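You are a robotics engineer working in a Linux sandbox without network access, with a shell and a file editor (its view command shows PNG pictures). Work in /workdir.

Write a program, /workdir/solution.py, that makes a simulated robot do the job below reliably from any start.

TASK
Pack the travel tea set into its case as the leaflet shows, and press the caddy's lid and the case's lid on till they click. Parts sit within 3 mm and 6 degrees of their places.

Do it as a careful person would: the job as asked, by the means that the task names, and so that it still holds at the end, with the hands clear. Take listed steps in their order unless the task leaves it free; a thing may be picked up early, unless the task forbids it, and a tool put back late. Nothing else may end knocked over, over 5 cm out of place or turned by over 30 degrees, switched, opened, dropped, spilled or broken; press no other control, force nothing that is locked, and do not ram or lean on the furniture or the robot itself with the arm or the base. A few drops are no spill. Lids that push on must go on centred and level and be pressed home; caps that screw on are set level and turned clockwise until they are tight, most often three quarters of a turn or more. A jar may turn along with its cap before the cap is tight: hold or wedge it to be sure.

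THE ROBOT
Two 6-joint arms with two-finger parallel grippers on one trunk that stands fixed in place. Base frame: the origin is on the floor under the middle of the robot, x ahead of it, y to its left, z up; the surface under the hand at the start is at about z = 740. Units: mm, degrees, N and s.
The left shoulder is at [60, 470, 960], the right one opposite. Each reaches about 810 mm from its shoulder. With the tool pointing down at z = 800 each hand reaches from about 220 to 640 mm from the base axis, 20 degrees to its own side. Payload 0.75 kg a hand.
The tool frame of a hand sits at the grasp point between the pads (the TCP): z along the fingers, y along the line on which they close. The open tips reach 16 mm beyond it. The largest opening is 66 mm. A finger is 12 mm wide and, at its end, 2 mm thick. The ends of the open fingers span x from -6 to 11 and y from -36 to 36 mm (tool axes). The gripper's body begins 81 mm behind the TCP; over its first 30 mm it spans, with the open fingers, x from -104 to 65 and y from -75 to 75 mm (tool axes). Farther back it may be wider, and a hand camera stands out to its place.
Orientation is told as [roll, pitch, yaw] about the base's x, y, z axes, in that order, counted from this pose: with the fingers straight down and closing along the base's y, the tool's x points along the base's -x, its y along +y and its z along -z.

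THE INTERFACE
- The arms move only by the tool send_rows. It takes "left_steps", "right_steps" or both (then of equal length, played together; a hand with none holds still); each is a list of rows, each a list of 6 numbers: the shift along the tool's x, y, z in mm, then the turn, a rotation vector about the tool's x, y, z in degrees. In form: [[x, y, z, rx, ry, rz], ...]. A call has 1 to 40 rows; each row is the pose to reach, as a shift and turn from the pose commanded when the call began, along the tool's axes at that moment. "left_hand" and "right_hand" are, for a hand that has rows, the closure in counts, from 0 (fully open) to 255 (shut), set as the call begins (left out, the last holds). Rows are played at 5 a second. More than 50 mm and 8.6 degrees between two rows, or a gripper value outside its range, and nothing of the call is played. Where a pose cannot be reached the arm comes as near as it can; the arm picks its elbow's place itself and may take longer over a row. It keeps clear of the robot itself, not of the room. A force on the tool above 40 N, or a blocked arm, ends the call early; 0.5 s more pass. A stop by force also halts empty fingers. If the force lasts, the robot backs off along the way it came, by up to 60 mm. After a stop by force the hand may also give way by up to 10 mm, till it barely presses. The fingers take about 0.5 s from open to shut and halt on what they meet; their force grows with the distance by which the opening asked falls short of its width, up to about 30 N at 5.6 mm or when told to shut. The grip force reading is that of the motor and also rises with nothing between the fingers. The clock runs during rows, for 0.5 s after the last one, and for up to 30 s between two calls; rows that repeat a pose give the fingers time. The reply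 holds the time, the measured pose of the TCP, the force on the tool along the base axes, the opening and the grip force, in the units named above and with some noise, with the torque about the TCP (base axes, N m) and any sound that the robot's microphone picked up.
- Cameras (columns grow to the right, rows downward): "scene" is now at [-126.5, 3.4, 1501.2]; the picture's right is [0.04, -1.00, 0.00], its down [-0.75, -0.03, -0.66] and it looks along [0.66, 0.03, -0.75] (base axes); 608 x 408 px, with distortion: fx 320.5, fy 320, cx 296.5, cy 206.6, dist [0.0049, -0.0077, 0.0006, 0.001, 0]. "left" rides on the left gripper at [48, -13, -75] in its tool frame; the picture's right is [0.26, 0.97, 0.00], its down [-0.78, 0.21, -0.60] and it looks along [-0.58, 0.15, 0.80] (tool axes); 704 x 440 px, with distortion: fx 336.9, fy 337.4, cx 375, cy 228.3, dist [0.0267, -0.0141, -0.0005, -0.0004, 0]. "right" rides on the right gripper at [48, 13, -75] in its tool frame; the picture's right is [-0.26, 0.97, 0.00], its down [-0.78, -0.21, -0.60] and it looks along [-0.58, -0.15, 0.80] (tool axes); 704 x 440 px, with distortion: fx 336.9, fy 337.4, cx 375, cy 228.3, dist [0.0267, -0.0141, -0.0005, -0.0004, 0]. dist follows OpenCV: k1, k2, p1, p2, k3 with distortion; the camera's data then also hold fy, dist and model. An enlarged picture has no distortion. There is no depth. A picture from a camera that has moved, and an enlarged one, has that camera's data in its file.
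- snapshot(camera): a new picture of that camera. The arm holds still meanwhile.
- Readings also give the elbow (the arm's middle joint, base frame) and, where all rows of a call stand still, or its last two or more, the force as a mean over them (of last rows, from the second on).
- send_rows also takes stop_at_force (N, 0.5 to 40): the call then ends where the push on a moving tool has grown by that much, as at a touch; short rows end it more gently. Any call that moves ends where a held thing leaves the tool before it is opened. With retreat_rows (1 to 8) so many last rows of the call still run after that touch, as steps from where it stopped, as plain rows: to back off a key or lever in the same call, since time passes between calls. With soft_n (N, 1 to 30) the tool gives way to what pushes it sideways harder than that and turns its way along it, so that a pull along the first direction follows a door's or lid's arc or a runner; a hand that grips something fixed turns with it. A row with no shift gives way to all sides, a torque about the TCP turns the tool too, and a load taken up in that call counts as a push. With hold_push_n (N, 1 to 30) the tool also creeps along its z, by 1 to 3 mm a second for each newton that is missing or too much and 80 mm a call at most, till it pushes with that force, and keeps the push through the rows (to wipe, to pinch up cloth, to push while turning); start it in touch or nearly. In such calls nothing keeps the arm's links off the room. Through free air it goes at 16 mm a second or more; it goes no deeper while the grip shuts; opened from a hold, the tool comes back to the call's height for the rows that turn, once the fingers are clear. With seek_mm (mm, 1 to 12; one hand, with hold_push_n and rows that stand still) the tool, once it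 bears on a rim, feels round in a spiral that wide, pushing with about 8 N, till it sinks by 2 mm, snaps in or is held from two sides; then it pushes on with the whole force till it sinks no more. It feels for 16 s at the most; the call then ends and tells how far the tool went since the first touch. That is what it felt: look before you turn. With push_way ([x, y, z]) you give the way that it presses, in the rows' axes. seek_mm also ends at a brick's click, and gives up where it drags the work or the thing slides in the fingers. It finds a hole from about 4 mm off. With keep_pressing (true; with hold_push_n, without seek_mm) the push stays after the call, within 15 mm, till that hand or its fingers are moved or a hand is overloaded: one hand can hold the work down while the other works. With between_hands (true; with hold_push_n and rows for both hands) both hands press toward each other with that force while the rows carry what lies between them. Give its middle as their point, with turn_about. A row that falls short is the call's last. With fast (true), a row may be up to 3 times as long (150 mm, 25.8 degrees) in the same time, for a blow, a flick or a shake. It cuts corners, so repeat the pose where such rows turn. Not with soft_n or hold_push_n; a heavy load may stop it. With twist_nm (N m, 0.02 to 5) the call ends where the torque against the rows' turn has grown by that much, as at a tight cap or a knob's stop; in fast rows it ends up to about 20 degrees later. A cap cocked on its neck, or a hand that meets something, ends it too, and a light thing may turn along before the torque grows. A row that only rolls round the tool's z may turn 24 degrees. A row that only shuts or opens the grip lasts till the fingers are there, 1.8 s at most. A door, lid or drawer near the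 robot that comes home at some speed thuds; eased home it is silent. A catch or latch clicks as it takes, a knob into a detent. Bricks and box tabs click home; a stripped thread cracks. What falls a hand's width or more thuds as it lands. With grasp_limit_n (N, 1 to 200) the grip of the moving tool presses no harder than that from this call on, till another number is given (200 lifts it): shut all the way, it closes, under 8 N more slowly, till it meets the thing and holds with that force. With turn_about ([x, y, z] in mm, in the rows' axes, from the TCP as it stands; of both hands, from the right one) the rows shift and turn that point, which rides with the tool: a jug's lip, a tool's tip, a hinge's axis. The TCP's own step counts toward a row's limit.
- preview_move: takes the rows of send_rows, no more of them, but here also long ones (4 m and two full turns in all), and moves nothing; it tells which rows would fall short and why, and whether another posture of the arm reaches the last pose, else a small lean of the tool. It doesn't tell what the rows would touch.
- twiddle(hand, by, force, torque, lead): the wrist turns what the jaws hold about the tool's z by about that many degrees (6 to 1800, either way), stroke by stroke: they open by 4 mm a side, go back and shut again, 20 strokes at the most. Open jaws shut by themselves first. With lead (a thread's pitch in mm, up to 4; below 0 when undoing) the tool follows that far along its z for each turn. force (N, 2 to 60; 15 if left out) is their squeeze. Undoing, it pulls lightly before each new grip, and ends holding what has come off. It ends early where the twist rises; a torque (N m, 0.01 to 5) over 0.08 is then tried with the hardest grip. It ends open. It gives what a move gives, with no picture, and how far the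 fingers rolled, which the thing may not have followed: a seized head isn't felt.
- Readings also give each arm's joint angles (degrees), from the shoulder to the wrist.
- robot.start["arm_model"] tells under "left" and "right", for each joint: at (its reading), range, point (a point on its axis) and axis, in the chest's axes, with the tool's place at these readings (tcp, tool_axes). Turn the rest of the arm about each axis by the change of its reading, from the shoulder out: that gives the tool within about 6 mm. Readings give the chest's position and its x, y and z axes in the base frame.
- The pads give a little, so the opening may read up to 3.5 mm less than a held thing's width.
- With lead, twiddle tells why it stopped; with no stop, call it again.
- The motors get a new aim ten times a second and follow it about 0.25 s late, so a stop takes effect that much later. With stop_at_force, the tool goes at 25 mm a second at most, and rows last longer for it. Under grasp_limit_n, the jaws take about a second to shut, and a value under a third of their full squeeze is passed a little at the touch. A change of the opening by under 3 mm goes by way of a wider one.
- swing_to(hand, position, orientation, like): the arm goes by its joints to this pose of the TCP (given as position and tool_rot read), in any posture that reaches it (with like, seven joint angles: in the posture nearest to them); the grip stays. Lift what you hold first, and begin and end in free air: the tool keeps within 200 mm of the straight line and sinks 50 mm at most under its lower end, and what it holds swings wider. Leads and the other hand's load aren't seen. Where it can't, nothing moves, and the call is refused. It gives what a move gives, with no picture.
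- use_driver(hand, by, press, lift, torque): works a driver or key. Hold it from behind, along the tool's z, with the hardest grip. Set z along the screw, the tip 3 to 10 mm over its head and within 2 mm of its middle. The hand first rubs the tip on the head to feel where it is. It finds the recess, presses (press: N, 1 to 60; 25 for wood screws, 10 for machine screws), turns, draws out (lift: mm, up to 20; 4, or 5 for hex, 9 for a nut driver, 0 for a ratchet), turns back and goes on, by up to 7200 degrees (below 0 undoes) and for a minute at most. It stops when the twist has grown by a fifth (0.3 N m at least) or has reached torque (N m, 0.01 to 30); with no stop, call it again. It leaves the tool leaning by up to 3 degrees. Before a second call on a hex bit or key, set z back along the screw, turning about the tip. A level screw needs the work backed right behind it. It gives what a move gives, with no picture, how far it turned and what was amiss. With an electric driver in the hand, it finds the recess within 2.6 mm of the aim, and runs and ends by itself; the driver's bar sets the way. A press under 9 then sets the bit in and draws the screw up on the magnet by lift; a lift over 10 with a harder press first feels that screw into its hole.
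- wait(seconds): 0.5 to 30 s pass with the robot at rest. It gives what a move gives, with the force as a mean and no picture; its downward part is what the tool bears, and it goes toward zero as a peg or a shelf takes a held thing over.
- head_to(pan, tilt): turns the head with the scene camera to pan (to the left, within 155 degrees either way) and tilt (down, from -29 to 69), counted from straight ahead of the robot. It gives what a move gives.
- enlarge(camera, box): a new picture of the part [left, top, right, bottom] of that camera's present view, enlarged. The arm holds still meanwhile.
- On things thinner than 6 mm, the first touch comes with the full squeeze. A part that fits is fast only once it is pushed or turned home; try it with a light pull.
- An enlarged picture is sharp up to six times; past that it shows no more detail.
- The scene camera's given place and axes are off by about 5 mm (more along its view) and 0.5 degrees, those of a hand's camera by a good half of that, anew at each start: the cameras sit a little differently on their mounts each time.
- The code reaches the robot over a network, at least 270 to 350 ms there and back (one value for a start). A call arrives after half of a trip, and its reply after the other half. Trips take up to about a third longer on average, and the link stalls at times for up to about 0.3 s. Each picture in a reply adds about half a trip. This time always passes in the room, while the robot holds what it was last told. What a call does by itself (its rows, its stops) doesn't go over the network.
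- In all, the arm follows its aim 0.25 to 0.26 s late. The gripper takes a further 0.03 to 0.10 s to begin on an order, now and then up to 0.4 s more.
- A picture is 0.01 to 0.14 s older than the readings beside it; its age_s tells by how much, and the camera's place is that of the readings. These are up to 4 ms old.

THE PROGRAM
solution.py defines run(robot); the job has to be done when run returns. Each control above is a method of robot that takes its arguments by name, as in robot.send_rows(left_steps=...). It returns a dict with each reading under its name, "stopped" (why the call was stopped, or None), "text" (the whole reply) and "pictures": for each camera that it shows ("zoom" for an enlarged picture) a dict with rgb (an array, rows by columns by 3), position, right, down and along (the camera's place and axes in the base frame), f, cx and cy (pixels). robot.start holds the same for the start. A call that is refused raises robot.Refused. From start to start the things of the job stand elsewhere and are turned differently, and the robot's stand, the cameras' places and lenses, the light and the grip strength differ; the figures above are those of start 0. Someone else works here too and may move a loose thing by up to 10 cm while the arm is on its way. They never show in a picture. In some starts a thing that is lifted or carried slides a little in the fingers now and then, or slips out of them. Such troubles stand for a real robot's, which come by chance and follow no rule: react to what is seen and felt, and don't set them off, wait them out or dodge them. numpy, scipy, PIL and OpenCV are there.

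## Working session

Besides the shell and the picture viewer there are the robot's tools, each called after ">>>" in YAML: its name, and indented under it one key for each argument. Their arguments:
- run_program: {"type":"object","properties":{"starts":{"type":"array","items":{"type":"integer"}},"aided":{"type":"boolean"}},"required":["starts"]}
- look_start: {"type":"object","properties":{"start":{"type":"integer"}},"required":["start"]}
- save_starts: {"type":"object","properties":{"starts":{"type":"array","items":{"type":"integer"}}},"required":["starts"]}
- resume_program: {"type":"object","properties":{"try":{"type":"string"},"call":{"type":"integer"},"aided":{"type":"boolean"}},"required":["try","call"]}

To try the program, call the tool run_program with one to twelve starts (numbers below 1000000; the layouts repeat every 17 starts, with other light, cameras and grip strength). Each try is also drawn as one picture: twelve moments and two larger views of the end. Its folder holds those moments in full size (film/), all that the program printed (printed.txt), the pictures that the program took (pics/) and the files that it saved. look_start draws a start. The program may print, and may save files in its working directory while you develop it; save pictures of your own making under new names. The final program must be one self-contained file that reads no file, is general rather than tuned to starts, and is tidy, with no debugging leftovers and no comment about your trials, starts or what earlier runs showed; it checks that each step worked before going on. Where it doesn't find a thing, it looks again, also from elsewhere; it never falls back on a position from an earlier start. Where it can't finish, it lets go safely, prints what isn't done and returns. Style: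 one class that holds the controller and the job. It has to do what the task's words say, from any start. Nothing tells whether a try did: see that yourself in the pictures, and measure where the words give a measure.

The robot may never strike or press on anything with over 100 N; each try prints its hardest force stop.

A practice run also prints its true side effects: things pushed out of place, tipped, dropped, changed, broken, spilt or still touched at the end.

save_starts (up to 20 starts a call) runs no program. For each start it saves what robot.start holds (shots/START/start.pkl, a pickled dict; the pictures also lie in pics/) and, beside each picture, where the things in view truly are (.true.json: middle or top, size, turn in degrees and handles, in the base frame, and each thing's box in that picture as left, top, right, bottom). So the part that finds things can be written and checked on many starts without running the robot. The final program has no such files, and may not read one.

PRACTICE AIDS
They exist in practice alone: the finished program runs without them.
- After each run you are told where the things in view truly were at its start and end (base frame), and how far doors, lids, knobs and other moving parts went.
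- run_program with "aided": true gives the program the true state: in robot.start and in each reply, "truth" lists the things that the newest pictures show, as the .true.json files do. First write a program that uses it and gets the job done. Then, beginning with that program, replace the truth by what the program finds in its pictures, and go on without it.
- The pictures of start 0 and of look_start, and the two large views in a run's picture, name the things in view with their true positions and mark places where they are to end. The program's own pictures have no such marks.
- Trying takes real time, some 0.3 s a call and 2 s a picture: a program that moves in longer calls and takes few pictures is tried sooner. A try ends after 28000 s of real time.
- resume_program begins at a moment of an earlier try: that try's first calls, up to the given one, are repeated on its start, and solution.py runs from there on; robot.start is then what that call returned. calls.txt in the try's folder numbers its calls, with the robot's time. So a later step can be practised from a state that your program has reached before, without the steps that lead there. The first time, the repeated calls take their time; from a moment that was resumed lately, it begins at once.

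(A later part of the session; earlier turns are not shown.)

```bash
cd /workdir && sed -n 295,505p p6_job.py
```

```text
        self.hover(arm, at_least(arm.tool.pose, part.top + 47), speed=100, alone=False)

    def set_down(self, arm, spot):
        """Puts the held part down; by feel, if it is not seen how it hangs in the fingers."""
        part = arm.load
        self.travel(arm, at_least(spot @ inverse(part.local), self.clearance(arm, spot @ inverse(part.local))))
        seen = False
        with suppress(Setback):
            self.inspect(arm, part)
            seen = True
        tool = spot @ inverse(part.local)
        heights = [height for height in (58, 46, 34, 22, 10) if height < arm.tool.place[2] - tool[2, 3] - 6]
        blocked = self.lower(arm, tool, heights, speed=60, slack=13) > 13 or self.lower(arm, tool, [-0.5], speed=25) > 13
        if blocked and seen:
            raise Setback(f'something stands where the {part.kind} was to go')
        self.let_go(arm)
        part.reset(spot, doubt_on_table(3, 4))
        self.inspect(arm, part)

    def insert(self, part, plan, step):
        """Lowers the held part into its seat, lets go, and sees that it sits."""
        arm = plan.arm

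        def goal(up, nudge=(0, 0), follow=step.follow):
            return shifted(self.seat(step, follow) @ plan.turn @ inverse(part.local), [*nudge, up])
        if part.kind == 'case lid':
            self.take_watch(self.other(arm))
            self.travel(arm, goal(70), alone=False)
            self.inspect(arm, part)
        else:
            self.hover(arm, goal(step.entry + 35))
            self.inspect(arm, self.case, part, glimpse=self.stacks[step.place][-1:])
        for nudge in self.NUDGES:
            if self.hold_cost(arm, goal(step.drop), plan.grip.width, [part] + self.below(self.seat(step)), skew=2) == np.inf:
                raise Setback(f'the {part.kind} hangs askew in the fingers')
            self.come_down(arm, goal(step.entry + 6), speed=70)
            self.look_over(arm, part, step)
            slid = (plan.hold - inverse(part.local))[2, 3]
            if slid > 7 or arm.opening < arm.grip.width - 3.5:
                raise Setback(f'the {part.kind} has slid too far in the fingers')
            self.move(arm, goal(step.entry + 2, nudge), speed=40)
            self.settle(arm, goal(step.entry + 2, nudge))
            drop = step.drop + np.clip(slid, 0, 5) * (step.drop > 1)
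            stages = sorted({max(step.entry - depth, drop) for depth in (10, 40)}, reverse=True)
            lag = self.lower(arm, goal(0, nudge), stages, speed=30)
            if lag > 3 and arm.tool.place[2] < goal(drop + 9)[2, 3]:
                self.press(arm, arm.tool.pose, 4)
            elif lag <= 3 and step.place == 'pot':
                self.settle(arm, goal(drop, follow=0), 0.6, tries=3)   # draws the nested parts to the middle of their well
            for thing in [self.case] + self.stacks[step.place]:
                thing.loosen(doubt_on_table(0.5, 0.3))
            self.look_over(arm, part, step)
            if part.snapped or self.sits(part, step, drop):
                break
        else:
            raise Setback(f'the {part.kind} does not go in')
        self.let_go(arm)
        part.reset(inverse(self.case.pose) @ self.seat(step) @ plan.turn, spread(1.5, 2.5), self.case)
        self.inspect(arm, part, glimpse=[self.case])
        if not part.snapped and not self.sits(part, step):
            part.misses += 1
            raise Setback(f'the {part.kind} does not sit right')

    def take_watch(self, arm):
        """Sets a hand low beside the case, from where it sees how the lid comes down."""
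        posts = []
        for bearing, lean, turn in self.WATCH_POSTS:
            place = upright(*self.case.place, bearing * arm.sign) @ pose((-260, 0, 70))
            posts.append(place @ pose(rotation=rot(Z * turn * arm.sign) @ rot(-Y * lean) @ DOWN))
        self.travel(arm, max(posts, key=lambda post: post[0, 3] > 260 and arm.reaches(post)))
        self.inspect(arm, self.case)

    def look_over(self, arm, part, step):
        """Measures a held part against what is to take it in. The case's lid hides that from its own hand."""
        if part.kind != 'case lid':
            return self.inspect(arm, part, glimpse=[self.case] + self.stacks[step.place][-1:])
        self.inspect(arm, part)
        watcher = self.other(arm)
        picture = self.look(watcher)
        for thing in (self.case, part):
            self.measure(picture, watcher.camera, thing)

    def lower(self, arm, tool, heights, speed, slack=7):
        """Goes down in stages, so that a part that catches is not forced, and tells how far it stayed behind."""
        lag = 0
        for height in heights:
            goal = shifted(tool, Z * height)
            self.move(arm, goal, speed=speed, free=False)
            lag = arm.tool.place[2] - goal[2, 3]
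            if lag > slack:
                break
        return lag

    def press(self, arm, tool, force):
        """Bears straight down on what the tool touches at this pose."""
        joints = arm.joints_for(shifted(tool, -Z * 2))
        ways = np.sign(joints - arm.joints_for(tool)) * [0, 1, 1, 0, 0, 0]
        self.send(arm, [arm.order_for(joints, ways, Z * (force - less)) for less in (3, 1, 0, 0)])

    def press_home(self, lid):
        """Presses a lid with the shut fingers, harder and harder, till it clicks."""
        top = upright(*apply(lid.pose, Z * lid.shape.height), yaw_of(lid.pose)) @ pose(rotation=DOWN)
        arm, tool = min(((arm, top @ upright(0, 0, 0, yaw)) for arm in self.arms for yaw in range(0, 360, 90)),
                        key=lambda choice: self.hold_cost(*choice, 0, [lid], skew=30))
        self.hover(arm, shifted(tool, Z * 50))
        self.inspect(arm, lid)
        tool = arm.eased(pose(apply(lid.pose, Z * lid.shape.height), tool[:3, :3]))
        self.move(arm, shifted(tool, Z * 4), speed=60, opening=0)
        self.settle(arm, shifted(tool, Z * 4), 0.7)
        self.move(arm, shifted(tool, -Z), speed=20, free=False)
        touch = arm.tool.pose
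        for force in (8, 14, 19, 23, 27):
            if force < 20 or not lid.snapped:
                self.press(arm, touch, force)
        self.hover(arm, shifted(tool, Z * 50), speed=100)
        self.inspect(arm, lid, glimpse=[self.case])
        if not lid.snapped:
            raise Setback(f'the {lid.kind} did not click')

    def clear_hands(self):
        """Puts back what a hand holds, and parks both."""
        for arm in self.arms:
            if arm.load is self.case:
                self.let_go(arm)
            elif arm.load:
                self.set_down(arm, arm.origin)
            self.park(arm)

    # ------------------------------------------------------------ planning

    def plan(self, part, seat=None, ignore=()):
        """The least awkward way to take a part and, if a seat is given, to put it there."""
        turns = [upright(0, 0, 0, yaw) for yaw in range(0, 360, part.shape.period or 15)]
        below = [] if seat is None else self.below(seat)
        best = None
        for lean, arm, grip in product(range(0, 51, 5), self.arms, GRIPS[part.kind]):
            cost = lean ** 2 / 10
            if best and cost > best.cost:
                break
            stance = grip.spot @ pose(rotation=rot(-Y * lean) @ DOWN) @ pose(Z * grip.depth)
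            if part is not self.case:
                cost += max(-arm.sign * inverse(stance)[1, 3], 0)   # on the camera's side it hangs half out of sight

            def easiest(where, *how):
                costs = [self.hold_cost(arm, where @ turn @ stance, *how) for turn in turns]
                return min(costs), turns[np.argmin(costs)]
            taking, take = easiest(part.pose, grip.before, [*self.below(part.pose), *ignore], SKEWS.get(part.kind, 0))
            putting, put = (0, take) if seat is None or taking == np.inf else easiest(seat, grip.after, [part] + below)
            if cost + taking + putting < (best.cost if best else np.inf):
                best = Plan(cost + taking + putting, arm, grip, lean, take @ stance, put @ inverse(take))
        return best

    def below(self, where):
        return [thing for thing in self.things if thing.distance(where[:3, 3]) < 0]

    def hold_cost(self, arm, wanted, opening, but, skew=0):
        """How awkward it is to have the tool here, leaning by up to skew more; infinite where it cannot be."""
        tool = arm.eased(wanted) if skew else wanted
        extra = norm(gap(wanted, tool)[3:])
        if extra > skew or not arm.reaches(tool):
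            return np.inf
        points = apply(tool, hand_points(opening))
        near = [thing for thing in self.things if thing not in but and norm(thing.place - tool[:3, 3]) < 330]
        rooms = np.array([thing.room(points) for thing in near])
        if np.any(rooms < 0) or points[:, 2].min() < TABLE:
            return np.inf
        beyond = np.max(points[:, 0] - 0.35 * (points[:, 2] - TABLE) - np.interp(points[:, 1], *self.back)) + 10
        low = points[points[:, 2] < self.TRUNK_TOP - 15]
        cramped = self.TRUNK_FRONT - (low + arm.misreading(tool))[:, 0].min(initial=np.inf)
        roll = arm.solve(arm.flange_for(tool))[5] - self.roll
        return (np.sum(np.maximum(14 - rooms, 0) ** 2) + max(beyond, cramped, 0) * 5 + (roll / 40) ** 2 + extra ** 2
                + max(arm.stretch(tool) - 565, 0) / 2)

    def detour(self, arm, start, goal):
        """The pose to carry a small part by, so that it goes round other things, the tall ones above all."""
        grid, part = level_grid(TABLE, self.MAP_PITCH), arm.load
        tops = 100.0 * cv2.dilate(1 - self.bare, np.ones((19, 19)), borderValue=1)
        for thing in self.things:
            if thing is not part:
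                tops = np.maximum(tops, (thing.distance(grid) < part.shape.radius + 15) * (thing.top - TABLE))
        middle = arm.between(start, goal, 2)[0]
        first, centre, last = [apply(tool, part.local[:3, 3])[:2] for tool in (start, middle, goal)]
        shifts = np.array(list(product(range(-240, 241, 30), repeat=2)))
        cost = norm(shifts)
        for end in (first, last):
            cells = (np.linspace(centre + shifts, end, 60) - WORK_AREA[0]) / self.MAP_PITCH
            cost += norm(centre + shifts - end) * (5 + sample(tops, cells[..., ::-1]).mean(axis=0))
        ways = (shifted(middle, [*shift, 0]) for shift in shifts[np.argsort(cost)[:60]])
        return next((way for way in ways if self.hold_cost(arm, way, 0, self.things, skew=4) < 50), middle)

    def free_spots(self, part, arm, keep_clear):
        """Places on the table for a part, best first. The case's lid keeps its turn; the scoop points at the shoulder."""
        grid = level_grid(TABLE, self.MAP_PITCH)
        free = np.pad(self.bare, 1)
        rooms = [cv2.distanceTransform(free, cv2.DIST_L2, 5)[1:-1, 1:-1] * self.MAP_PITCH]
        rooms += [thing.distance(grid) for thing in self.things if thing is not part]
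        if len(keep_clear):
            rooms.append(KDTree(keep_clear[:, :2]).query(grid[..., :2])[0])
        offsets = grid[:55, :55] - grid[27, 27]
        footprint = part.distance(part.place + offsets) < 0 if part.kind in WEIGHTS else norm(offsets) < part.shape.radius
        room = cv2.erode(np.min(rooms, axis=0), footprint.astype(np.uint8))
        stretch = norm(grid[..., :2] - arm.shoulder[:2])
        cost = np.maximum(40 - room, 0) ** 2 / 5 + np.maximum(np.abs(stretch - 480) - 65, 0) + norm(grid - part.place) / 10
        cost[(room < 18) | (np.abs(stretch - 420) > 160)] = np.inf
        while cost.min() < np.inf:
            spot = grid.reshape(-1, 3)[cost.argmin()]
            cost[norm(grid - spot) < 70] = np.inf
            yield upright(*spot, yaw_of(part.pose) if part.kind in WEIGHTS else np.arctan2(*(spot - arm.shoulder)[1::-1]) / RAD)

    # ------------------------------------------------------------ seeing
```

```bash
cd /workdir && cat p4_vision.py; diff p4_vision.py bak8/p4_vision.py
```

```text
# ---------------------------------------------------------------- pictures

def sample(image, pixels):
    pixels = np.asarray(pixels, np.float32)
    if pixels.ndim == 2:
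        return sample(image, pixels[None])[0]
    return cv2.remap(image, pixels, None, cv2.INTER_LINEAR, borderMode=cv2.BORDER_REPLICATE)


class Fit:
    """A thing's pose in a camera's frame, what the picture tells of it, and how well it matches."""

    def __init__(self, frame, information, score, seen):
        self.frame, self.information, self.score, self.seen = frame, information, score, seen


class Picture:
    """One picture, with the pose of its camera (x right, y down, z along the view)."""
    STRIDE = 0.5   # pixels between samples across an edge

    def __init__(self, data):
        self.rgb = np.asarray(data['rgb'])
        self.size = np.array(self.rgb.shape[1::-1])
        self.focal = np.array([data['f'], data.get('fy', data['f'])], float)
        self.centre = np.array([data['cx'], data['cy']], float)
        self.lens = np.asarray(data.get('dist', np.zeros(5)), float)
        axes = np.array([data['right'], data['down'], data['along']], float).T
        self.camera = pose(data['position'], Rotation.from_matrix(axes).as_matrix())
        self.smooth = cv2.GaussianBlur(self.rgb.astype(np.float32), (0, 0), 0.7)
        self.screens = []   # (shape, pose in the camera's frame) of what may hide other things

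    def pixels(self, points):
        flat = np.clip(points[..., :2] / np.maximum(points[..., 2:], 1e-3), -1.6, 1.6)
        x, y = flat[..., 0], flat[..., 1]
        k1, k2, p1, p2, k3 = self.lens
        r2 = x * x + y * y
        gain = 1 + r2 * (k1 + r2 * (k2 + r2 * k3))
        bent = np.stack([x * gain + 2 * p1 * x * y + p2 * (r2 + 2 * x * x),
                         y * gain + 2 * p2 * x * y + p1 * (r2 + 2 * y * y)], axis=-1)
        return bent * self.focal + self.centre

    def holds(self, pixels, border=3):
        return np.all((pixels > border) & (pixels < self.size - 1 - border), axis=-1)

    def visible_edges(self, shape, frame):
        eye = inverse(frame)[:3, 3]
        edges = shape.edges(eye)
        points = apply(frame, edges[:, :3]) + self.outward(edges, frame) * edges[:, 9:10]
        keep = self.holds(self.pixels(points)) & (points[:, 2] > 10)
        if not shape.hollow:
            keep[keep] = ~shape.hides(apply(inverse(frame), points[keep]), eye)
        return edges[keep][self.unscreened(points[keep])]

    def unscreened(self, points):
        keep = np.ones(len(points), bool)
        for other, where in self.screens:
            back = inverse(where)
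            keep[keep] = ~other.hides(apply(back, points[keep]), back[:3, 3], start=0.0)
        return keep

    @staticmethod
    def outward(edges, frame):
        way = unit(np.cross(edges[:, 3:6] @ frame[:3, :3].T, apply(frame, edges[:, :3])))
        return way * np.sign(np.sum(way * (edges[:, 6:9] @ frame[:3, :3].T), axis=1))[:, None]

    def trace(self, edges, frame):
        """Pixels and outward normals of edge points, and how a twist moves them along these."""
        out = self.outward(edges, frame)
        points = apply(frame, edges[:, :3]) + out * edges[:, 9:10]
        pixels = self.pixels(points)
        slopes = np.stack([self.pixels(points + 0.1 * axis) - pixels for axis in np.eye(3)], axis=-1) / 0.1
        tangent = unit(np.einsum('nij,nj->ni', slopes, edges[:, 3:6] @ frame[:3, :3].T))
        normals = np.c_[-tangent[:, 1], tangent[:, 0]]
        normals *= np.sign(np.einsum('ni,nij,nj->n', normals, slopes, out))[:, None]
        pull = np.einsum('ni,nij->nj', normals, slopes)
        return pixels, normals, np.c_[pull, np.cross(points - frame[:3, 3], pull) * RAD]

    def responses(self, edges, pixels, normals, reach):
        """Contrast across each edge, at offsets of up to reach pixels: from 0 (none) toward 1."""
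        count = int(np.ceil(reach / self.STRIDE))
        offsets = np.arange(-count - 2, count + 3) * self.STRIDE
        spots = pixels[:, None] + offsets[:, None] * normals[:, None]
        tangents = np.c_[-normals[:, 1], normals[:, 0]][:, None]
        colour = sum(sample(self.smooth, spots + side * tangents) for side in (-1.5, 0, 1.5)) / 3
        change = colour[:, 4:] - colour[:, :-4]
        light = change.mean(axis=2)
        tint = norm(change - light[..., None])
        signed = np.where(edges[:, 10:] == 0, np.abs(light), np.maximum(light * edges[:, 10:], -0.3 * light * edges[:, 10:]))
        contrast = np.hypot(signed, tint) / (colour.mean(axis=(1, 2))[:, None] + 40)
        return offsets[2:-2], contrast / (contrast + 0.06) * self.holds(spots[:, 2:-2], 1)

    def ridges(self, edges, pixels, normals, reach):
        """The responses where they peak, and the exact offsets of these peaks."""
        offsets, response = self.responses(edges, pixels, normals, reach + self.STRIDE)
        before, here, after = response[:, :-2], response[:, 1:-1], response[:, 2:]
        peak = (here >= before) & (here > after)
        exact = offsets[1:-1] + self.STRIDE * np.clip(0.5 * (before - after) / (before - 2 * here + after - 1e-9), -1, 1)
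        return exact, here * peak

    def guess(self, shape, frame, doubt, tries=1500, best=3):
        """Poses within the doubt (a covariance) whose edges fall on those of the picture."""
        edges = self.visible_edges(shape, frame)
        if len(edges) < 12:
            return []
        pixels, normals, slopes = self.trace(edges, frame)
        random = np.random.default_rng(0)
        root = np.linalg.cholesky(doubt)
        width = np.sqrt(np.mean((slopes @ root) ** 2) * 6)
        exact, strength = self.ridges(edges, pixels, normals, min(3.5 * width, 45) + 3)
        half, rows = exact.shape[1] // 2, np.arange(len(edges))
        draws = random.normal(size=(tries, 6)) * 1.2
        for blur in np.geomspace(max(width / 3, 1.5), 1.0, 4):
            span = np.arange(-int(4 * blur), int(4 * blur) + 1)
            near = np.max([np.roll(strength, k, axis=1) * np.exp(-0.5 * (k * self.STRIDE / blur) ** 2) for k in span], axis=0)
            columns = np.clip(np.rint(draws @ (slopes @ root).T / self.STRIDE).astype(int) + half, 0, 2 * half)
            merit = near[rows, columns].mean(axis=1) - 0.004 * np.sum(draws ** 2, axis=1)
            leaders = draws[np.argsort(-merit)[:tries // 15]]
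            local = np.linalg.inv(np.eye(6) + (slopes @ root).T @ (slopes @ root) / len(edges) / (0.4 * blur) ** 2)
            draws = np.vstack([leaders, np.repeat(leaders, 14, axis=0)
                               + random.normal(size=(14 * len(leaders), 6)) @ np.linalg.cholesky(local).T * 0.6])
        kept = []
        for twist in leaders @ root.T:
            if len(kept) < best and all(np.std(slopes @ (twist - other)) > 1.5 for other in kept):
                kept.append(twist)
        return [nudged(frame, twist) for twist in kept]

    def refine(self, shape, frame, expected, doubt, blurs=(3, 2.2, 1.5, 1.2, 1, 1)):
        """Pulls the edges onto those of the picture, held toward the expected pose by its doubt."""
        prior = np.linalg.inv(doubt)
        for step, blur in enumerate(blurs):
            if step % 3 == 0:
                edges = self.visible_edges(shape, frame)
                if len(edges) < 12:
                    return None
            pixels, normals, slopes = self.trace(edges, frame)
            exact, strength = self.ridges(edges, pixels, normals, 2.5 * blur)
            merit = strength ** 2 * np.exp(-0.5 * (exact / (1.3 * blur)) ** 2)
            pick = np.arange(len(edges)), merit.argmax(axis=1)
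            miss, found = exact[pick], strength[pick]
            mark_miss, mark_slopes = [part / (0.4 + norm(frame[:3, 3]) / 500) for part in shape.marks(self, frame)]
            pull = mark_slopes.T @ mark_miss + prior @ gap(frame, expected)
            twist = np.zeros(6)
            for _ in range(3):
                weight = 1.5 * found ** 2 / (1 + ((miss - slopes @ twist) / (0.6 * blur)) ** 2) ** 2
                information = slopes.T @ (slopes * weight[:, None]) + mark_slopes.T @ mark_slopes
                twist = np.linalg.solve(information + prior, slopes.T @ (miss * weight) + pull)
            frame = nudged(frame, twist)
        score = np.mean(found * np.exp(-0.5 * ((miss - slopes @ twist) / 0.9) ** 2))
        return Fit(frame, information, score * np.exp(-0.5 * (norm(mark_miss - mark_slopes @ twist) / 4) ** 2), len(edges))

    def fit(self, shape, expected, doubt, start=None):
        """The best match of a shape near the expected pose (in the camera's frame), or None."""
        starts = self.guess(shape, expected, doubt) if start is None else self.guess(shape, *start)
        fits = [self.refine(shape, frame, expected, doubt) for frame in starts]

        def merit(fit):
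            off = gap(expected, fit.frame)
            return fit.score - 0.003 * off @ np.linalg.solve(doubt, off)
        return max(filter(None, fits), key=merit, default=None)


def stitched(tiles):
    """One picture from enlarged parts of a view."""
    parts = [Picture(tile) for tile in tiles]
    focal = parts[0].focal[0]
    low = np.min([-part.centre / part.focal for part in parts], axis=0) * focal
    high = np.max([(part.size - part.centre) / part.focal for part in parts], axis=0) * focal
    width, height = (high - low).astype(int)
    rgb = np.zeros((height, width, 3), np.uint8)
    for part in parts:
        scale = focal / part.focal
        cv2.warpAffine(part.rgb, np.c_[np.diag(scale), -low - scale * part.centre], (width, height), rgb,
                       cv2.INTER_LINEAR, cv2.BORDER_TRANSPARENT)
    return Picture(dict(tiles[0], rgb=rgb, cx=-low[0], cy=-low[1]))


Sighting = namedtuple('Sighting', 'merit kind pose seen')   # its pose in the base's frame and in the camera's


class Overview:
    """A picture of the table, searched in the base frame."""

    def __init__(self, picture, camera_pose):
        self.picture, self.camera_pose, self.back = picture, camera_pose, inverse(camera_pose)
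        grid = level_grid(TABLE, 8)[7:-10, 20:-8].reshape(-1, 3)
        self.table = np.median(self.shades(grid[self.holds(grid)]), axis=0)

    def holds(self, points):
        seen = apply(self.back, points)
        return self.picture.holds(self.picture.pixels(seen)) & (seen[..., 2] > 10)

    def shades(self, points):
        """Colours as logarithms: red against green, blue against green, and green."""
        colour = np.log(sample(self.picture.smooth, self.picture.pixels(apply(self.back, points))) + 5)
        return colour @ np.array([[1, 0, 0], [-1, -1, 1], [0, 1, 0]])

    def oddness(self, kind, where, contents=()):
        """How far the colour at this pose is from that of the kind, in leeways."""
        spots, shade, leeway = COLOURS[kind]
        self.picture.screens = [(part.shape, self.back @ where @ part.local) for part in contents]
        spots = apply(where, spots)[self.picture.unscreened(apply(self.back @ where, spots))]
        return norm((np.median(self.shades(spots), axis=0) - self.table - shade) / leeway) if len(spots) else np.inf

    def bare(self, grid):
        """At which of these points the table shows."""
        return self.holds(grid) & (norm((self.shades(grid) - self.table) / (0.09, 0.09, 0.8)) < 1)

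    def candidates(self, kind, level):
        """Poses, best first, at which the picture has edges like the upper ones of the kind."""
        shape = SHAPES[kind]
        edges = shape.fixed_edges[np.abs(shape.fixed_edges[:, 2] - shape.fixed_edges[0, 2]) < 2]
        pitch = 2 if shape.radius < 60 else 4
        grid = level_grid(level + edges[0, 2], pitch)
        along_x, along_y = np.gradient(cv2.GaussianBlur(self.shades(grid), (0, 0), 0.6), axis=(0, 1))
        power = np.sum((along_x + 1j * along_y) ** 2, axis=2) * self.holds(grid)
        field = power / (np.abs(power) + 0.002)
        half = int(shape.radius / pitch) + 2
        yaws = np.arange(0, shape.period, 150 * pitch / shape.radius) if shape.period else [0]
        scores = []
        for yaw in yaws:
            points, outward = [part @ rot(Z * yaw)[:2].T for part in (edges[:, :3], edges[:, 6:9])]
            cells = np.rint((points + outward * edges[:, 9:10]) / pitch).astype(int) + half
            kernel = np.zeros((2 * half + 1, 2 * half + 1), complex)
            np.add.at(kernel, tuple(cells.T), (outward @ [1, 1j]) ** 2 / len(edges))
            scores.append(correlate(field, kernel, 'same', 'fft').real)
        best = np.max(scores, axis=0)
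        peaks = np.argwhere((best == cv2.dilate(best, np.ones((7, 7)))) & (best > 0.1))
        return [upright(*grid[i, j, :2], level, yaws[np.argmax([score[i, j] for score in scores])])
                for i, j in sorted(peaks, key=lambda peak: -best[tuple(peak)])[:150]]

    def sightings(self, kind, count, level=TABLE, contents=()):
        """Where things of a kind seem to stand. A filled case shows too little to tell its ends apart."""
        places, found = self.candidates(kind, level), []
        if contents:
            places = [where @ upright(0, 0, 0, 180 * (where[:, 0] @ contents[0].parent.pose[:, 0] < 0)) for where in places]
        doubt = both(self.back) @ spread((4, 4, 6), (2, 2, 4)) @ both(self.back).T
        for where in islice((where for where in places if self.oddness(kind, where, contents) < 3.5), count + 3):
            fit = self.picture.fit(SHAPES[kind], self.back @ where, doubt)
            if fit:
                where = self.camera_pose @ fit.frame
                merit = fit.score - 0.06 * self.oddness(kind, where, contents) ** 2
                eye, ray = self.camera_pose[:3, 3], where[:3, 3] - self.camera_pose[:3, 3]
                found.append(Sighting(merit, kind, upright(*eye + ray * (level - eye[2]) / ray[2], yaw_of(where)), fit.frame))
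        return found

    def fallen(self, kind, spots):
        """How a thing that may have fallen seems to rest near these spots: on its side, or upright after all."""
        shape = SHAPES[kind]
        rests = [pose()] + [upright(0, 0, 0, yaw) @ shape.lying(FALLEN_TILTS[kind]) for yaw in range(0, 360, 20)]
        doubt = both(self.back) @ spread((8, 8, 1), (1, 1, 8)) @ both(self.back).T
        for spot, rest in product(spots, rests):
            fit = self.picture.fit(shape, self.back @ upright(*spot[:2], TABLE) @ rest, doubt)
            if fit:
                yield Sighting(fit.score, kind, self.camera_pose @ fit.frame, fit.frame)
248,250c248,249
<         """How a thing that may have fallen seems to rest near these spots: on its side, or upright after all."""
<         shape = SHAPES[kind]
<         rests = [pose()] + [upright(0, 0, 0, yaw) @ shape.lying(FALLEN_TILTS[kind]) for yaw in range(0, 360, 20)]
---
>         """How things of a kind seem to lie on their side, in front of these spots on the table."""
>         shape, eye = SHAPES[kind], self.camera_pose[:3, 3]
252,253c251,254
<         for spot, rest in product(spots, rests):
<             fit = self.picture.fit(shape, self.back @ upright(*spot[:2], TABLE) @ rest, doubt)
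---
>         for spot, yaw in product(spots, range(0, 360, 20)):
>             middle = spot + (eye - spot) * shape.radius / (eye[2] - TABLE)
>             where = upright(*middle[:2], TABLE, yaw) @ shape.lying(FALLEN_TILTS[kind])
>             fit = self.picture.fit(shape, self.back @ where, doubt)
```

```bash
cd /workdir && cat p5_world.py; cat x2.py; cat devwrap.py
```

```text
# ---------------------------------------------------------------- what is where

class Belief:
    """A Kalman filter over all that is known only roughly: arms, cameras and things."""

    def __init__(self):
        self.members, self.covariance = [], np.zeros((0, 0))

    def enrol(self, member, doubt):
        first = len(self.covariance)
        self.members.append(member)
        self.covariance = block_diag(self.covariance, doubt)
        return slice(first, len(self.covariance))

    def doubt(self, slopes):
        return slopes @ self.covariance @ slopes.T

    def learn(self, slopes, information, pull):
        """Takes in a measured twist; pull is the information times what was measured."""
        gain = self.covariance @ slopes.T @ np.linalg.inv(np.eye(len(slopes)) + information @ self.doubt(slopes))
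        change = gain @ pull
        self.covariance -= gain @ information @ slopes @ self.covariance
        self.covariance = (self.covariance + self.covariance.T) / 2
        for member in self.members:
            member.correct(change[member.slots])


class Frame:
    """A pose in the belief, which rides on a parent or stands in the base frame."""

    def __init__(self, belief, local, doubt, parent=None):
        self.belief, self.local, self.parent = belief, local, parent
        self.slots = belief.enrol(self, doubt)

    @property
    def pose(self):
        return self.parent.pose @ self.local if self.parent else self.local

    @property
    def place(self):
        return self.pose[:3, 3]

    def correct(self, change):
        self.local = nudged(self.local, change)

    def slopes(self):
        """How the pose, as a twist, depends on the belief's unknowns."""
        outer = self.parent.pose[:3, :3] if self.parent else np.eye(3)
        result = np.zeros((6, len(self.belief.covariance)))
        result[:, self.slots] = both(outer)
        return result + lever(outer @ self.local[:3, 3]) @ self.parent.slopes() if self.parent else result

    def seen_from(self, other):
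        """The pose in another's frame, and its slopes."""
        if other is None:
            return self.pose, self.slopes()
        outer, inner = other.pose, self.pose
        return inverse(outer) @ inner, both(outer).T @ (self.slopes() - lever(inner[:3, 3] - outer[:3, 3]) @ other.slopes())

    def ride_on(self, parent):
        self.local, slopes = self.seen_from(parent)
        self.parent = parent
        change = np.eye(len(self.belief.covariance))
        change[self.slots] = slopes
        self.belief.covariance = change @ self.belief.covariance @ change.T

    def loosen(self, doubt):
        self.belief.covariance[self.slots, self.slots] += doubt

    def reset(self, local, doubt, parent=None):
        self.local, self.parent = local, parent
        self.belief.covariance[self.slots] = self.belief.covariance[:, self.slots] = 0
        self.loosen(doubt)


NOWHERE = pose((-5000, 0, 0))


class Thing(Frame):
    """A part of the set. It has no parent while it stands on the table, and lies far off till it is found."""

    def __init__(self, belief, kind):
        super().__init__(belief, NOWHERE, spread(1, 1))
        self.kind, self.shape = kind, SHAPES[kind]
        self.lost, self.snapped = True, False
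        self.misses = 0   # how often it came to rest too far from its place

    @property
    def top(self):
        return apply(self.pose, self.shape.hull)[:, 2].max()

    def drift(self):
        """How far it may have moved between two looks: as a rule, and by mishap."""
        if self.parent is None:
            return doubt_on_table(0.7, 0.4), doubt_on_table(6, 3)
        if isinstance(self.parent, Thing):
            return spread(0.1, 0.1), spread((3, 3, 4), (7, 7, 2))
        about_tips = lever(self.local[:3, 3])
        return spread(0.7, 1.5), about_tips @ spread((3, 0.7, 5), (2, 8, 2)) @ about_tips.T

    def distance(self, points):
        if tilt_of(self.pose) > 45:
            return norm((points - apply(self.pose, Z * self.shape.height / 2))[..., :2]) - self.shape.ball
        return self.shape.distance(apply(inverse(upright(*self.place, yaw_of(self.pose))), points))

    def room(self, points):
        """The least distance from these points to the thing's side or top."""
        return np.maximum(self.distance(points), points[:, 2] - self.top).min()


# ---------------------------------------------------------------- arms

DOWN = np.diag([-1.0, 1.0, -1.0])   # the tool's axes with the fingers straight down


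class Arm:
    """An arm's geometry, the error of its readings, and the friction of its joints."""
    UPPER, FOREARM, HAND = np.array([60.0, 0, 300]), 300.0, 199.7
    FLANGE = np.array([[0, 0, 1], [0, 1, 0], [-1, 0, 0]], float)
    TIPS = pose((4, 0, 16))   # the frame that is steered, the "tool", lies between the fingertips
    MOUNT = np.array([48.3, -12.75, -75])   # the left camera's place on its hand
    STRETCH = 596             # the farthest that the wrist goes from the shoulder
    STIFFNESS = np.array([0.75, 4.6, 4.0, 0.18, 0.65, 0.18])   # N m a degree
    LOWEST, HIGHEST = np.array([-100, -60, 28, -90, 15, -155]), np.array([100, 69, 165, 90, 120, 155])

    def __init__(self, belief, side, start):
        self.belief, self.side = belief, side
        self.sign = 1 if side == 'left' else -1
        self.shoulder = np.array([60.0, 470 * self.sign, 960])
        self.senses = np.array([-self.sign, 1, 1, -self.sign, 1, -self.sign])
        self.errors = np.zeros(15)   # of the joints' zeros, their sag under weight, the shoulder's place
        self.slots = belief.enrol(self, np.diag(np.r_[[2.0] * 6, 0.01, 1, 2, 0.01, 6, 0.01, [3] * 3] ** 2))
        self.tool = Frame(belief, self.TIPS, spread(3, 2), self)
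        camera = Picture(start['pictures'][side]).camera
        self.told_shift = camera[:3, 3] - apply(self.reading(start), self.MOUNT * [1, self.sign, 1])
        self.told_mount = inverse(self.reading(start)) @ shifted(camera, -self.told_shift)
        self.camera = Frame(belief, inverse(self.TIPS) @ self.told_mount, spread(3, 0.35), self.tool)
        self.commanded = self.reading(start)
        self.joints = self.solve(self.commanded)
        self.opening = start[side + '_gripper_width']
        self.load = self.grip = self.origin = None   # what it holds, how, and where that stood
        self.borne = 0.0               # the weight that hangs on the tool

    def reading(self, reply):
        turn = Rotation.from_euler('xyz', reply[self.side + '_tool_rot'], degrees=True)
        return pose(reply[self.side + '_position'], turn.as_matrix() @ DOWN)

    def note(self, reply):
        """Takes in the readings of a reply; the pose and the joints are each rounded, so both are used."""
        joints = np.delete(reply[self.side + '_joint angles'], 2)
        tool, turning = self.turning(joints)
        weighted = turning.T / [0.08, 0.08, 0.08, 0.04, 0.04, 0.04] / 0.06
        pull = weighted @ gap(tool, self.reading(reply))
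        self.joints = joints + np.linalg.solve(weighted @ turning + np.eye(6) / 0.04 ** 2, pull)
        self.opening = reply[self.side + '_gripper_width']

    def note_camera(self, camera):
        """Takes the joints from the told pose of the hand's camera, which is a fixed shift off the readings."""
        self.joints = self.solve(shifted(camera, -self.told_shift) @ inverse(self.told_mount))

    def chain(self, joints):
        """The tool's pose at these joint angles, and a point on and the axis of each joint."""
        angles = joints * self.senses
        waist = rot(Z * angles[0])
        upper = waist @ rot(Y * angles[1])
        fore = upper @ rot(Y * (angles[2] - 90))
        rolled = fore @ rot(X * angles[3])
        bent = rolled @ rot(Y * angles[4])
        elbow = self.shoulder + upper @ self.UPPER
        wrist = elbow + fore[:, 0] * self.FOREARM
        axes = np.array([Z, waist[:, 1], waist[:, 1], fore[:, 0], rolled[:, 1], bent[:, 0]]) * self.senses[:, None]
        return (pose(wrist + bent[:, 0] * self.HAND, bent @ rot(X * angles[5]) @ self.FLANGE),
                np.array([self.shoulder, self.shoulder, elbow, wrist, wrist, wrist]), axes)

    def turning(self, joints):
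        """The pose at these joint angles, and its twist for a degree of each."""
        tool, points, axes = self.chain(joints)
        return tool, np.c_[np.cross(axes, tool[:3, 3] - points) * RAD, axes].T

    def solve(self, tool):
        """The joint angles for a pose of the tool; out of reach, the arm is stretched toward it."""
        wrist = tool[:3, 3] - self.HAND * tool[:3, 2] - self.shoulder
        upper, crook = norm(self.UPPER), np.arctan2(self.UPPER[0], self.UPPER[2])
        bend = np.arccos(np.clip((wrist @ wrist - upper ** 2 - self.FOREARM ** 2) / (2 * upper * self.FOREARM), -1, 1))
        rise = np.arctan2(wrist[2], norm(wrist[:2])) + np.arctan2(np.sin(bend), upper / self.FOREARM + np.cos(bend))
        first = np.array([np.arctan2(wrist[1], wrist[0]), np.pi / 2 - crook - rise, bend + crook]) / RAD
        rest = (rot(Z * first[0]) @ rot(Y * (first[1] + first[2] - 90))).T @ tool[:3, :3] @ self.FLANGE.T
        last = [np.arctan2(rest[1, 0], -rest[2, 0]), np.arccos(np.clip(rest[0, 0], -1, 1)), np.arctan2(rest[0, 1], rest[0, 2])]
        return np.r_[first, np.array(last) / RAD] * self.senses

    def weight(self, joints):
        """How hard the arm's weight turns each joint, about 1 at the stretched shoulder."""
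        tool, points, axes = self.chain(joints)
        elbow, wrist = points[2:4]
        masses = [(0.4 * self.shoulder + 0.6 * elbow, 1.0, 2), ((elbow + wrist) / 2, 0.9, 3), (wrist + 90 * tool[:3, 2], 1.0, 6)]
        return -sum(mass * np.cross(axes, spot - points)[:, 2] * (np.arange(6) < borne) for spot, mass, borne in masses) / 1000

    def true_joints(self, joints):
        return joints + self.errors[:6] + self.errors[6:12] * self.weight(joints)

    @property
    def pose(self):
        return shifted(self.chain(self.true_joints(self.joints))[0], self.errors[12:])

    def slopes(self):
        turning = self.turning(self.true_joints(self.joints))[1]
        result = np.zeros((6, len(self.belief.covariance)))
        result[:, self.slots] = np.c_[turning, turning * self.weight(self.joints), np.eye(6, 3)]
        return result

    def correct(self, change):
        self.errors += change

    def joints_for(self, tool):
        """What the joints read when the tool truly stands at this pose."""
        joints = self.solve(self.flange_for(tool)) - self.errors[:6]
        return joints - self.errors[6:12] * self.weight(joints)

    def misreading(self, tool):
        """How far from this pose the readings put the tool when it truly stands there."""
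        return (self.chain(self.joints_for(tool))[0] @ self.TIPS - tool)[:3, 3]

    def flange_for(self, tool):
        return shifted(tool @ inverse(self.tool.local), -self.errors[12:])

    def stretch(self, tool):
        return norm(apply(self.flange_for(tool), -Z * self.HAND) - self.shoulder)

    def eased(self, tool):
        """The pose, leaning toward the shoulder as far as it takes to reach it."""
        axis = unit(np.cross(Z, self.shoulder - tool[:3, 3]))
        for _ in range(25):
            excess = max(self.stretch(tool) - self.STRETCH, 3 * min(self.joints_for(tool)[1] - self.HIGHEST[1], 2))
            if excess < 0:
                break
            tool = nudged(tool, np.r_[0, 0, 0, axis * min(excess / 3.5 + 0.02, 3)])
        return tool

    def skew(self, tool):
        return norm(gap(tool, self.eased(tool))[3:])

    def reaches(self, tool):
        joints = self.joints_for(tool)
        return self.stretch(tool) < self.STRETCH and np.all((joints > self.LOWEST) & (joints < self.HIGHEST))

    def between(self, start, goal, count):
        """Poses along a straight line, on which the wrist rolls the way that its range allows."""
        def parts(tool):
            axis = np.cross(tool[:3, 2], Z)
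            tilt = unit(axis) * np.arcsin(min(norm(axis), 1)) / RAD
            ahead = np.arctan2(*(tool[:3, 3] - self.shoulder)[1::-1]) / RAD
            return np.r_[tool[:3, 3], tilt, ahead + wrapped(yaw_of(rot(-tilt) @ tool[:3, :3] @ DOWN) - ahead)]
        first, last = parts(start), parts(goal)
        count = max(count, int(norm(last[3:] - first[3:]) / 6.5) + 1)
        return [pose(row[:3], rot(row[3:6]) @ rot(Z * row[6]) @ DOWN) for row in np.linspace(first, last, count + 1)[1:]]

    def order_for(self, joints, ways, force=(0, 0, 0)):
        """The pose to command so that the joints, moving these ways (-1 to 1), rest here under a force."""
        load = abs(self.weight(joints)[1])
        tool, turning = self.turning(joints)
        torques = force @ (lever(tool[:3, :3] @ self.TIPS[:3, 3]) @ turning)[:3] / RAD / 1000
        sag = np.array([0, 0.15 + 1.45 * load, 0.28, 0, 0.12, 0]) + torques / self.STIFFNESS
        friction = np.array([0.16, 0.62 + 0.68 * load, 0.33, 0.08, 0.19, 0.14])
        return self.chain(joints - sag + ways * friction)[0]

# ---- test: lay parts on their side, find them again, stand them up
def _run(s):
    s.persist(s.get_ready); rng=np.random.default_rng(int(s.case.place[1]*10)%1000)
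    for kind in ['cup','caddy','cup',rng.choice(['teapot','strainer'])]:
        try:
            s.clear_hands(); s.survey()
            parts=[t for t in s.loose_parts() if t.kind==kind and tilt_of(t.pose)<20 and s.plan(t)]; part=min(parts,key=lambda t:s.plan(t).cost); arm=s.plan(part).arm; plan=None
            for spot in islice(s.free_spots(part,arm,()),6):
                for yaw in rng.uniform(0,360,5):
                    lie=upright(*spot[:3,3],yaw)@part.shape.lying(FALLEN_TILTS[kind]); plan=s.plan(part,lie)
                    if plan and plan.cost<500: break
                    plan=None
                if plan: break
            if not plan: s.report('no way to lay',kind); continue
            s.report('  LAY',kind,spot[:2,3],round(yaw)); s.pick(part,plan)
            try: s.set_down(plan.arm,lie@plan.turn)
            except Setback as e: s.report('  lay:',e)
            part.reset(upright(*part.place[:2],TABLE),doubt_on_table(40,20))
            for attempt in range(3):
                try:
                    s.clear_hands(); s.survey(); s.report('found',kind,'lost' if part.lost else '',round(tilt_of(part.pose)),part.place.round())
                    if part.lost: break
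                    s.set_aside(part); s.report('stood up',kind); break
                except Setback as e: s.report('setback',e)
        except Setback as e: s.report('setback outer',e)
    s.clear_hands()
Dev.run=_run


# ---- development wrapper
import pickle, traceback, builtins
_print=builtins.print
NAMES={'fitted travel case':'case','glass pitcher':'pitcher','travel teapot':'teapot','china strainer':'strainer','travel teapot lid':'teapot lid','travel cup':'cup','pocket caddy':'caddy','clay persimmon':'persimmon','bamboo leaf scoop':'scoop','pocket caddy lid':'caddy lid','travel case lid':'case lid'}
np.set_printoptions(suppress=True,linewidth=200,precision=1)
class Proxy:
    def __init__(s,robot): s.r=robot; s.start=robot.start; s.Refused=robot.Refused; s.n=0; s.t=0; s.truth=robot.start.get('truth',[]); s.owner=None; s.calls=[]
    def __getattr__(s,name):
        def f(**k):
            s.n+=1; r=getattr(s.r,name)(**k); s.t=r.get('time',s.t); s.last=r
            s.calls.append((s.n,name,k,{a:b for a,b in r.items() if a not in('pictures',)},[(a.commanded,a.load and a.load.kind,0) for a in s.owner.arms]))
            if r.get('pictures'): s.truth=r.get('truth',[])
            if r.get('heard'): s.owner.report('  HEARD',r['heard'])
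            for a in r:
                if 'reach' in a: s.owner.report('  SHORT',r[a])
            if r.get('stopped'): s.owner.report('  STOPPED',r['stopped'])
            return r
        return f
class Dev(Packer):
    def __init__(s,robot):
        p=Proxy(robot); p.owner=s; s.f=open('log.txt','w'); s.log=[]; s.notes=[]; super().__init__(p)
    def report(s,*a):
        if s.robot.t: _print(f'[{s.robot.n} {s.robot.t:.0f}s]',*a,file=s.f,flush=True)
        if not a[0].startswith((' ','packed')): _print(f'[{s.robot.n}]',str(' '.join(map(str,a)))[:70])
    def say(s,*a):
        t=' '.join(a)
        s.report('packed: '+t[11:].split(':')[0] if t.startswith('Packed') else t.replace('Setback','setback').replace('Giving','giving'))
        if t.startswith('Giving'): traceback.print_exc(file=s.f)
    def sits(s,part,step,above=0.):
        s.report('  sits',part.kind,gap(s.seat(step),part.pose)[:3],round(tilt_of(part.pose),1)); return super().sits(part,step,above)
    def lower(s,arm,tool,heights,speed,**k):
        lag=super().lower(arm,tool,heights,speed,**k); h=arm.tool.place[2]-tool[2,3]-lag; s.report('  lower',round(h,1),gap(shifted(tool,Z*h),arm.tool.pose)); return lag
    def press(s,arm,tool,force):
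        super().press(arm,tool,force); s.report('  press',force,gap(tool,arm.tool.pose),s.robot.last[arm.side+'_wrist_force'])
    def match(s,picture,camera,frame,shape,least=0.,**k):
        fits=[]; exp=frame.seen_from(camera)[0]
        def fit(*a): fits.append(Picture.fit(picture,*a)); return fits[-1]
        picture.fit=fit
        try: return super().match(picture,camera,frame,shape,least,**k)
        finally:
            del picture.fit; s.last_fit=fits[0]
            if len(fits)>1 and fits[1] and fits[1].score>max(fits[0].score if fits[0] else 0,least)+.09:
                s.last_fit=fits[1]; s.report('  MOVED',gap(exp,fits[1].frame),fits[0] and round(fits[0].score,2),round(fits[1].score,2))
    def err(s,thing):
        mid=apply(thing.pose,Z*thing.shape.height/2); c=[t for t in s.robot.truth if NAMES.get(t['name'])==thing.kind]
        if not c: return ''
        t=min(c,key=lambda t:norm(mid-t['centre'])); return f"{mid-t['centre']} t{tilt_of(thing.pose):.0f}/{t['tilt']}".replace('  ',' ')
    def measure(s,picture,camera,thing,*a,**k):
        before=thing.pose; cam=camera.pose; ok=super().measure(picture,camera,thing,*a,**k); f=s.last_fit
        s.log.append(dict(n=s.robot.n,kind=thing.kind,before=before,cam=cam,fit=f and f.frame,score=f and f.score,screens=[(t.kind,t.pose) for t in s.things if t is not thing and not t.lost]))
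        s.notes.append(f"{thing.kind} {f.score:.2f}/{f.seen} {s.err(thing)}" if f else f'{thing.kind} none'); return ok
    def flush(s,tag): s.report('   ',tag,' | '.join(s.notes)); s.notes=[]
    def inspect(s,arm,*a,**k):
        try: return super().inspect(arm,*a,**k)
        finally: s.flush('see')
    def identify(s,view,camera):
        super().identify(view,camera); n=len(s.notes); s.notes=s.notes[:2]; s.flush(f'identify {n} lost {[t.kind for t in s.things if t.lost]}')
    def grasp(s,part,plan):
        if plan: s.report('  grasp',part.kind,part.place[:2].round(),plan.arm.side,'lean',plan.lean,'cost',round(plan.cost))
        super().grasp(part,plan); s.report('   width',plan.arm.opening)
    skip=-1
    def persist(s,action,*a,**k):
        i=LEAFLET.index(a[0]) if a else -1
        if i<s.skip and action!=s.clear_hands: return
        if action==s.pack:
            for t in s.things: t.shape=None
            s.dump(i)
            for t in s.things: t.shape=SHAPES[t.kind]
        return super().persist(action,*a,**k)
    def dump(s,i):
        class P(pickle.Pickler):
            def persistent_id(p,o): return o.__name__ if isinstance(o,type) and globals().get(o.__name__) is o and o.__name__ in('Belief','Frame','Thing','Arm','Grip') else None
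        with open(f'state_{i}_{s.robot.n}.pkl','wb') as f: P(f,protocol=2).dump((i,s.robot.n,{k:v for k,v in s.__dict__.items() if k not in('robot','f','log','notes','last_fit')}))
    def restore(s,blob):
        import io,base64,zlib
        class U(pickle.Unpickler):
            def persistent_load(u,n): return globals()[n]
        s.skip,s.robot.n,d=U(io.BytesIO(zlib.decompress(base64.b64decode(blob)))).load(); k=s.skip; s.__dict__.update(d); s.skip=k
        for t in s.things: t.shape=SHAPES[t.kind]
    def pack(s,step):
        if step.kind=='case lid' and s.robot.truth and not hasattr(s,'told'):
            s.told=1; out=[]
            for a in s.arms: s.park(a)
            s.robot.snapshot(camera='scene'); c=[t for t in s.robot.truth if NAMES.get(t['name'])=='case'][0]; B=inverse(upright(*c['centre'][:2],740,c['yaw']))
            for t in s.robot.truth:
                k=NAMES.get(t['name'])
                if k and 'case' not in k:
                    p=apply(B,t['centre'])-Z*SHAPES[k].height/2; off=min((p-[*PLACES[x.place],x.foot] for x in LEAFLET if x.kind==k),key=norm); out.append(f"{k} {off[0]:.0f},{off[1]:.0f},{off[2]:.0f}"+(f" TILT{t['tilt']}" if t['tilt']>2 else ''))
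            s.report('  TRUE',' | '.join(out))
        super().pack(step)
def run(robot):
    if 'STATE' in globals(): robot.start.setdefault('pictures',{}); robot.start['pictures']={**{k:START_PIC for k in('left','right')},**robot.start['pictures']}
    d=Dev(robot); globals()['print']=d.say
    if 'STATE' in globals(): d.restore(STATE)
    try: d.run()
    except Exception: traceback.print_exc(file=d.f); raise
    finally: d.report('  end'); pickle.dump(d.log,open('log.pkl','wb')); pickle.dump(d.robot.calls,open('calls.pkl','wb'))
START_PIC=dict(rgb=np.zeros((8,8,3),np.uint8),f=1,cx=0,cy=0,right=X,down=Y,along=Z,position=Z)
```

```bash
cd /workdir && grep -n "FALLEN_TILTS" -B2 -A2 p3_models.py; grep -n "def lying" -A10 p2_shapes.py; grep -n "ball" p2_shapes.py; cat ed.py; ls runs | tail -5; ls runs/036* | head -20; cat t24.py
```

```text
47-        68, 92, lambda p: in_block(p, 109, 69, 67.8, 9) | in_block(p, 44, 8, 91), period=180),
48-}
49:FALLEN_TILTS = {'cup': 66, 'caddy': 90}   # of the parts that can come to rest on their side
50-
51-# Spots on each thing that show from above, their shade against the table's, and how much it varies.
112:    def lying(self, tilt):
113-        """Its pose when it lies on its side, tilted so far, with its middle above the origin."""
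114-        turned = rot(Y * tilt)
115-        return pose((-turned[0, 2] * self.height / 2, 0, -min(self.section @ turned[2, ::2])), turned)
116-
117-    def edges(self, eye):
118-        rows = [self.fixed_edges]
119-        for (r0, z0), (r1, z1) in self.flanks:
120-            cosine = (r0 + (eye[2] - z0) * (r1 - r0) / (z1 - z0)) / (np.hypot(eye[0], eye[1]) + 1e-9)
121-            for side in (-1, 1) if abs(cosine) < 0.9 else ():
122-                angle = np.arctan2(eye[1], eye[0]) + side * np.arccos(cosine)
60:        self.ball = np.hypot(radius, height / 2)   # how far it reaches from its middle
85:        nearest, ball = np.sum(to_middle * way, axis=1), self.ball
87:        near = (norm(to_middle - nearest[:, None] * way) < ball) & (nearest > -ball)
88:        along = np.maximum(nearest[near] - ball, start)[:, None] + np.arange(0, 2 * ball, max(0.9, ball / 70))
def sub(f,a,b):
    s=open(f).read(); assert s.count(a)==1,(f,s.count(a),a); open(f,'w').write(s.replace(a,b))
def between(f,a,b,new):
    s=open(f).read(); i=s.index(a); j=s.index(b,i); open(f,'w').write(s[:i]+new+s[j:])
036_start107
036_start108
036_start109
036_start110
036_start111
runs/036_start100:
calls.txt
film
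film.png
pics
printed.txt
solution.py

runs/036_start101:
calls.txt
film
film.png
pics
printed.txt
solution.py

runs/036_start102:
calls.txt
film
film.png
from lib import *
import sys
ims=[]
for run in sorted(glob.glob('runs/029*')):
    run=run[5:]; C=pickle.load(open(f'runs/{run}/calls.pkl','rb')); L=pickle.load(open(f'runs/{run}/log.pkl','rb')); P=dict(zip(*picfiles(run)))
    T={c[0]:c for c in C}; seen=0
    for e in L:
        if e['kind']!='cup' or e['n'] not in P or 'zoom' in P[e['n']] or 'scene' in P[e['n']] or tilt_of(e['before'])>20: continue
        c=T[e['n']]; tr=[t for t in c[3].get('truth',[]) if t['name']=='travel cup' and norm(np.array(t['centre'][:2])-e['before'][:2,3])<35]
        if not tr or tr[0]['tilt']<40 or tr[0]['centre'][2]>762 or any(a[1] for a in c[4]): continue
        seen+=1
        if seen>3: break
        p=loadpic(P[e['n']]); v=Overview(p,e['cam']); back=inverse(e['cam']); p.screens=[(SHAPES[k],back@w) for k,w in e['screens']]
        t0=time.time(); S=sorted(v.fallen('cup',e['before'][:3,3]+np.vstack([[0,0,0],circle(18,0,6)])),key=lambda s:-s.merit)
        up=[s for s in S if tilt_of(s.pose)<30]
        print(run,e['n'],'was %.2f'%(e['score'] or 0),'best %.2f tilt %.0f'%(S[0].merit,tilt_of(S[0].pose)),apply(S[0].pose,Z*15)-tr[0]['centre'],'upright %.2f'%(up[0].merit if up else 0),'off',e['before'][:2,3]-apply(S[0].pose,Z*15)[:2],'%.1fs'%(time.time()-t0))
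        ims.append(draw(p,[(SHAPES['cup'],S[0].seen,(255,0,255))],4,300))
grid(ims,5,'v/a.png')
```

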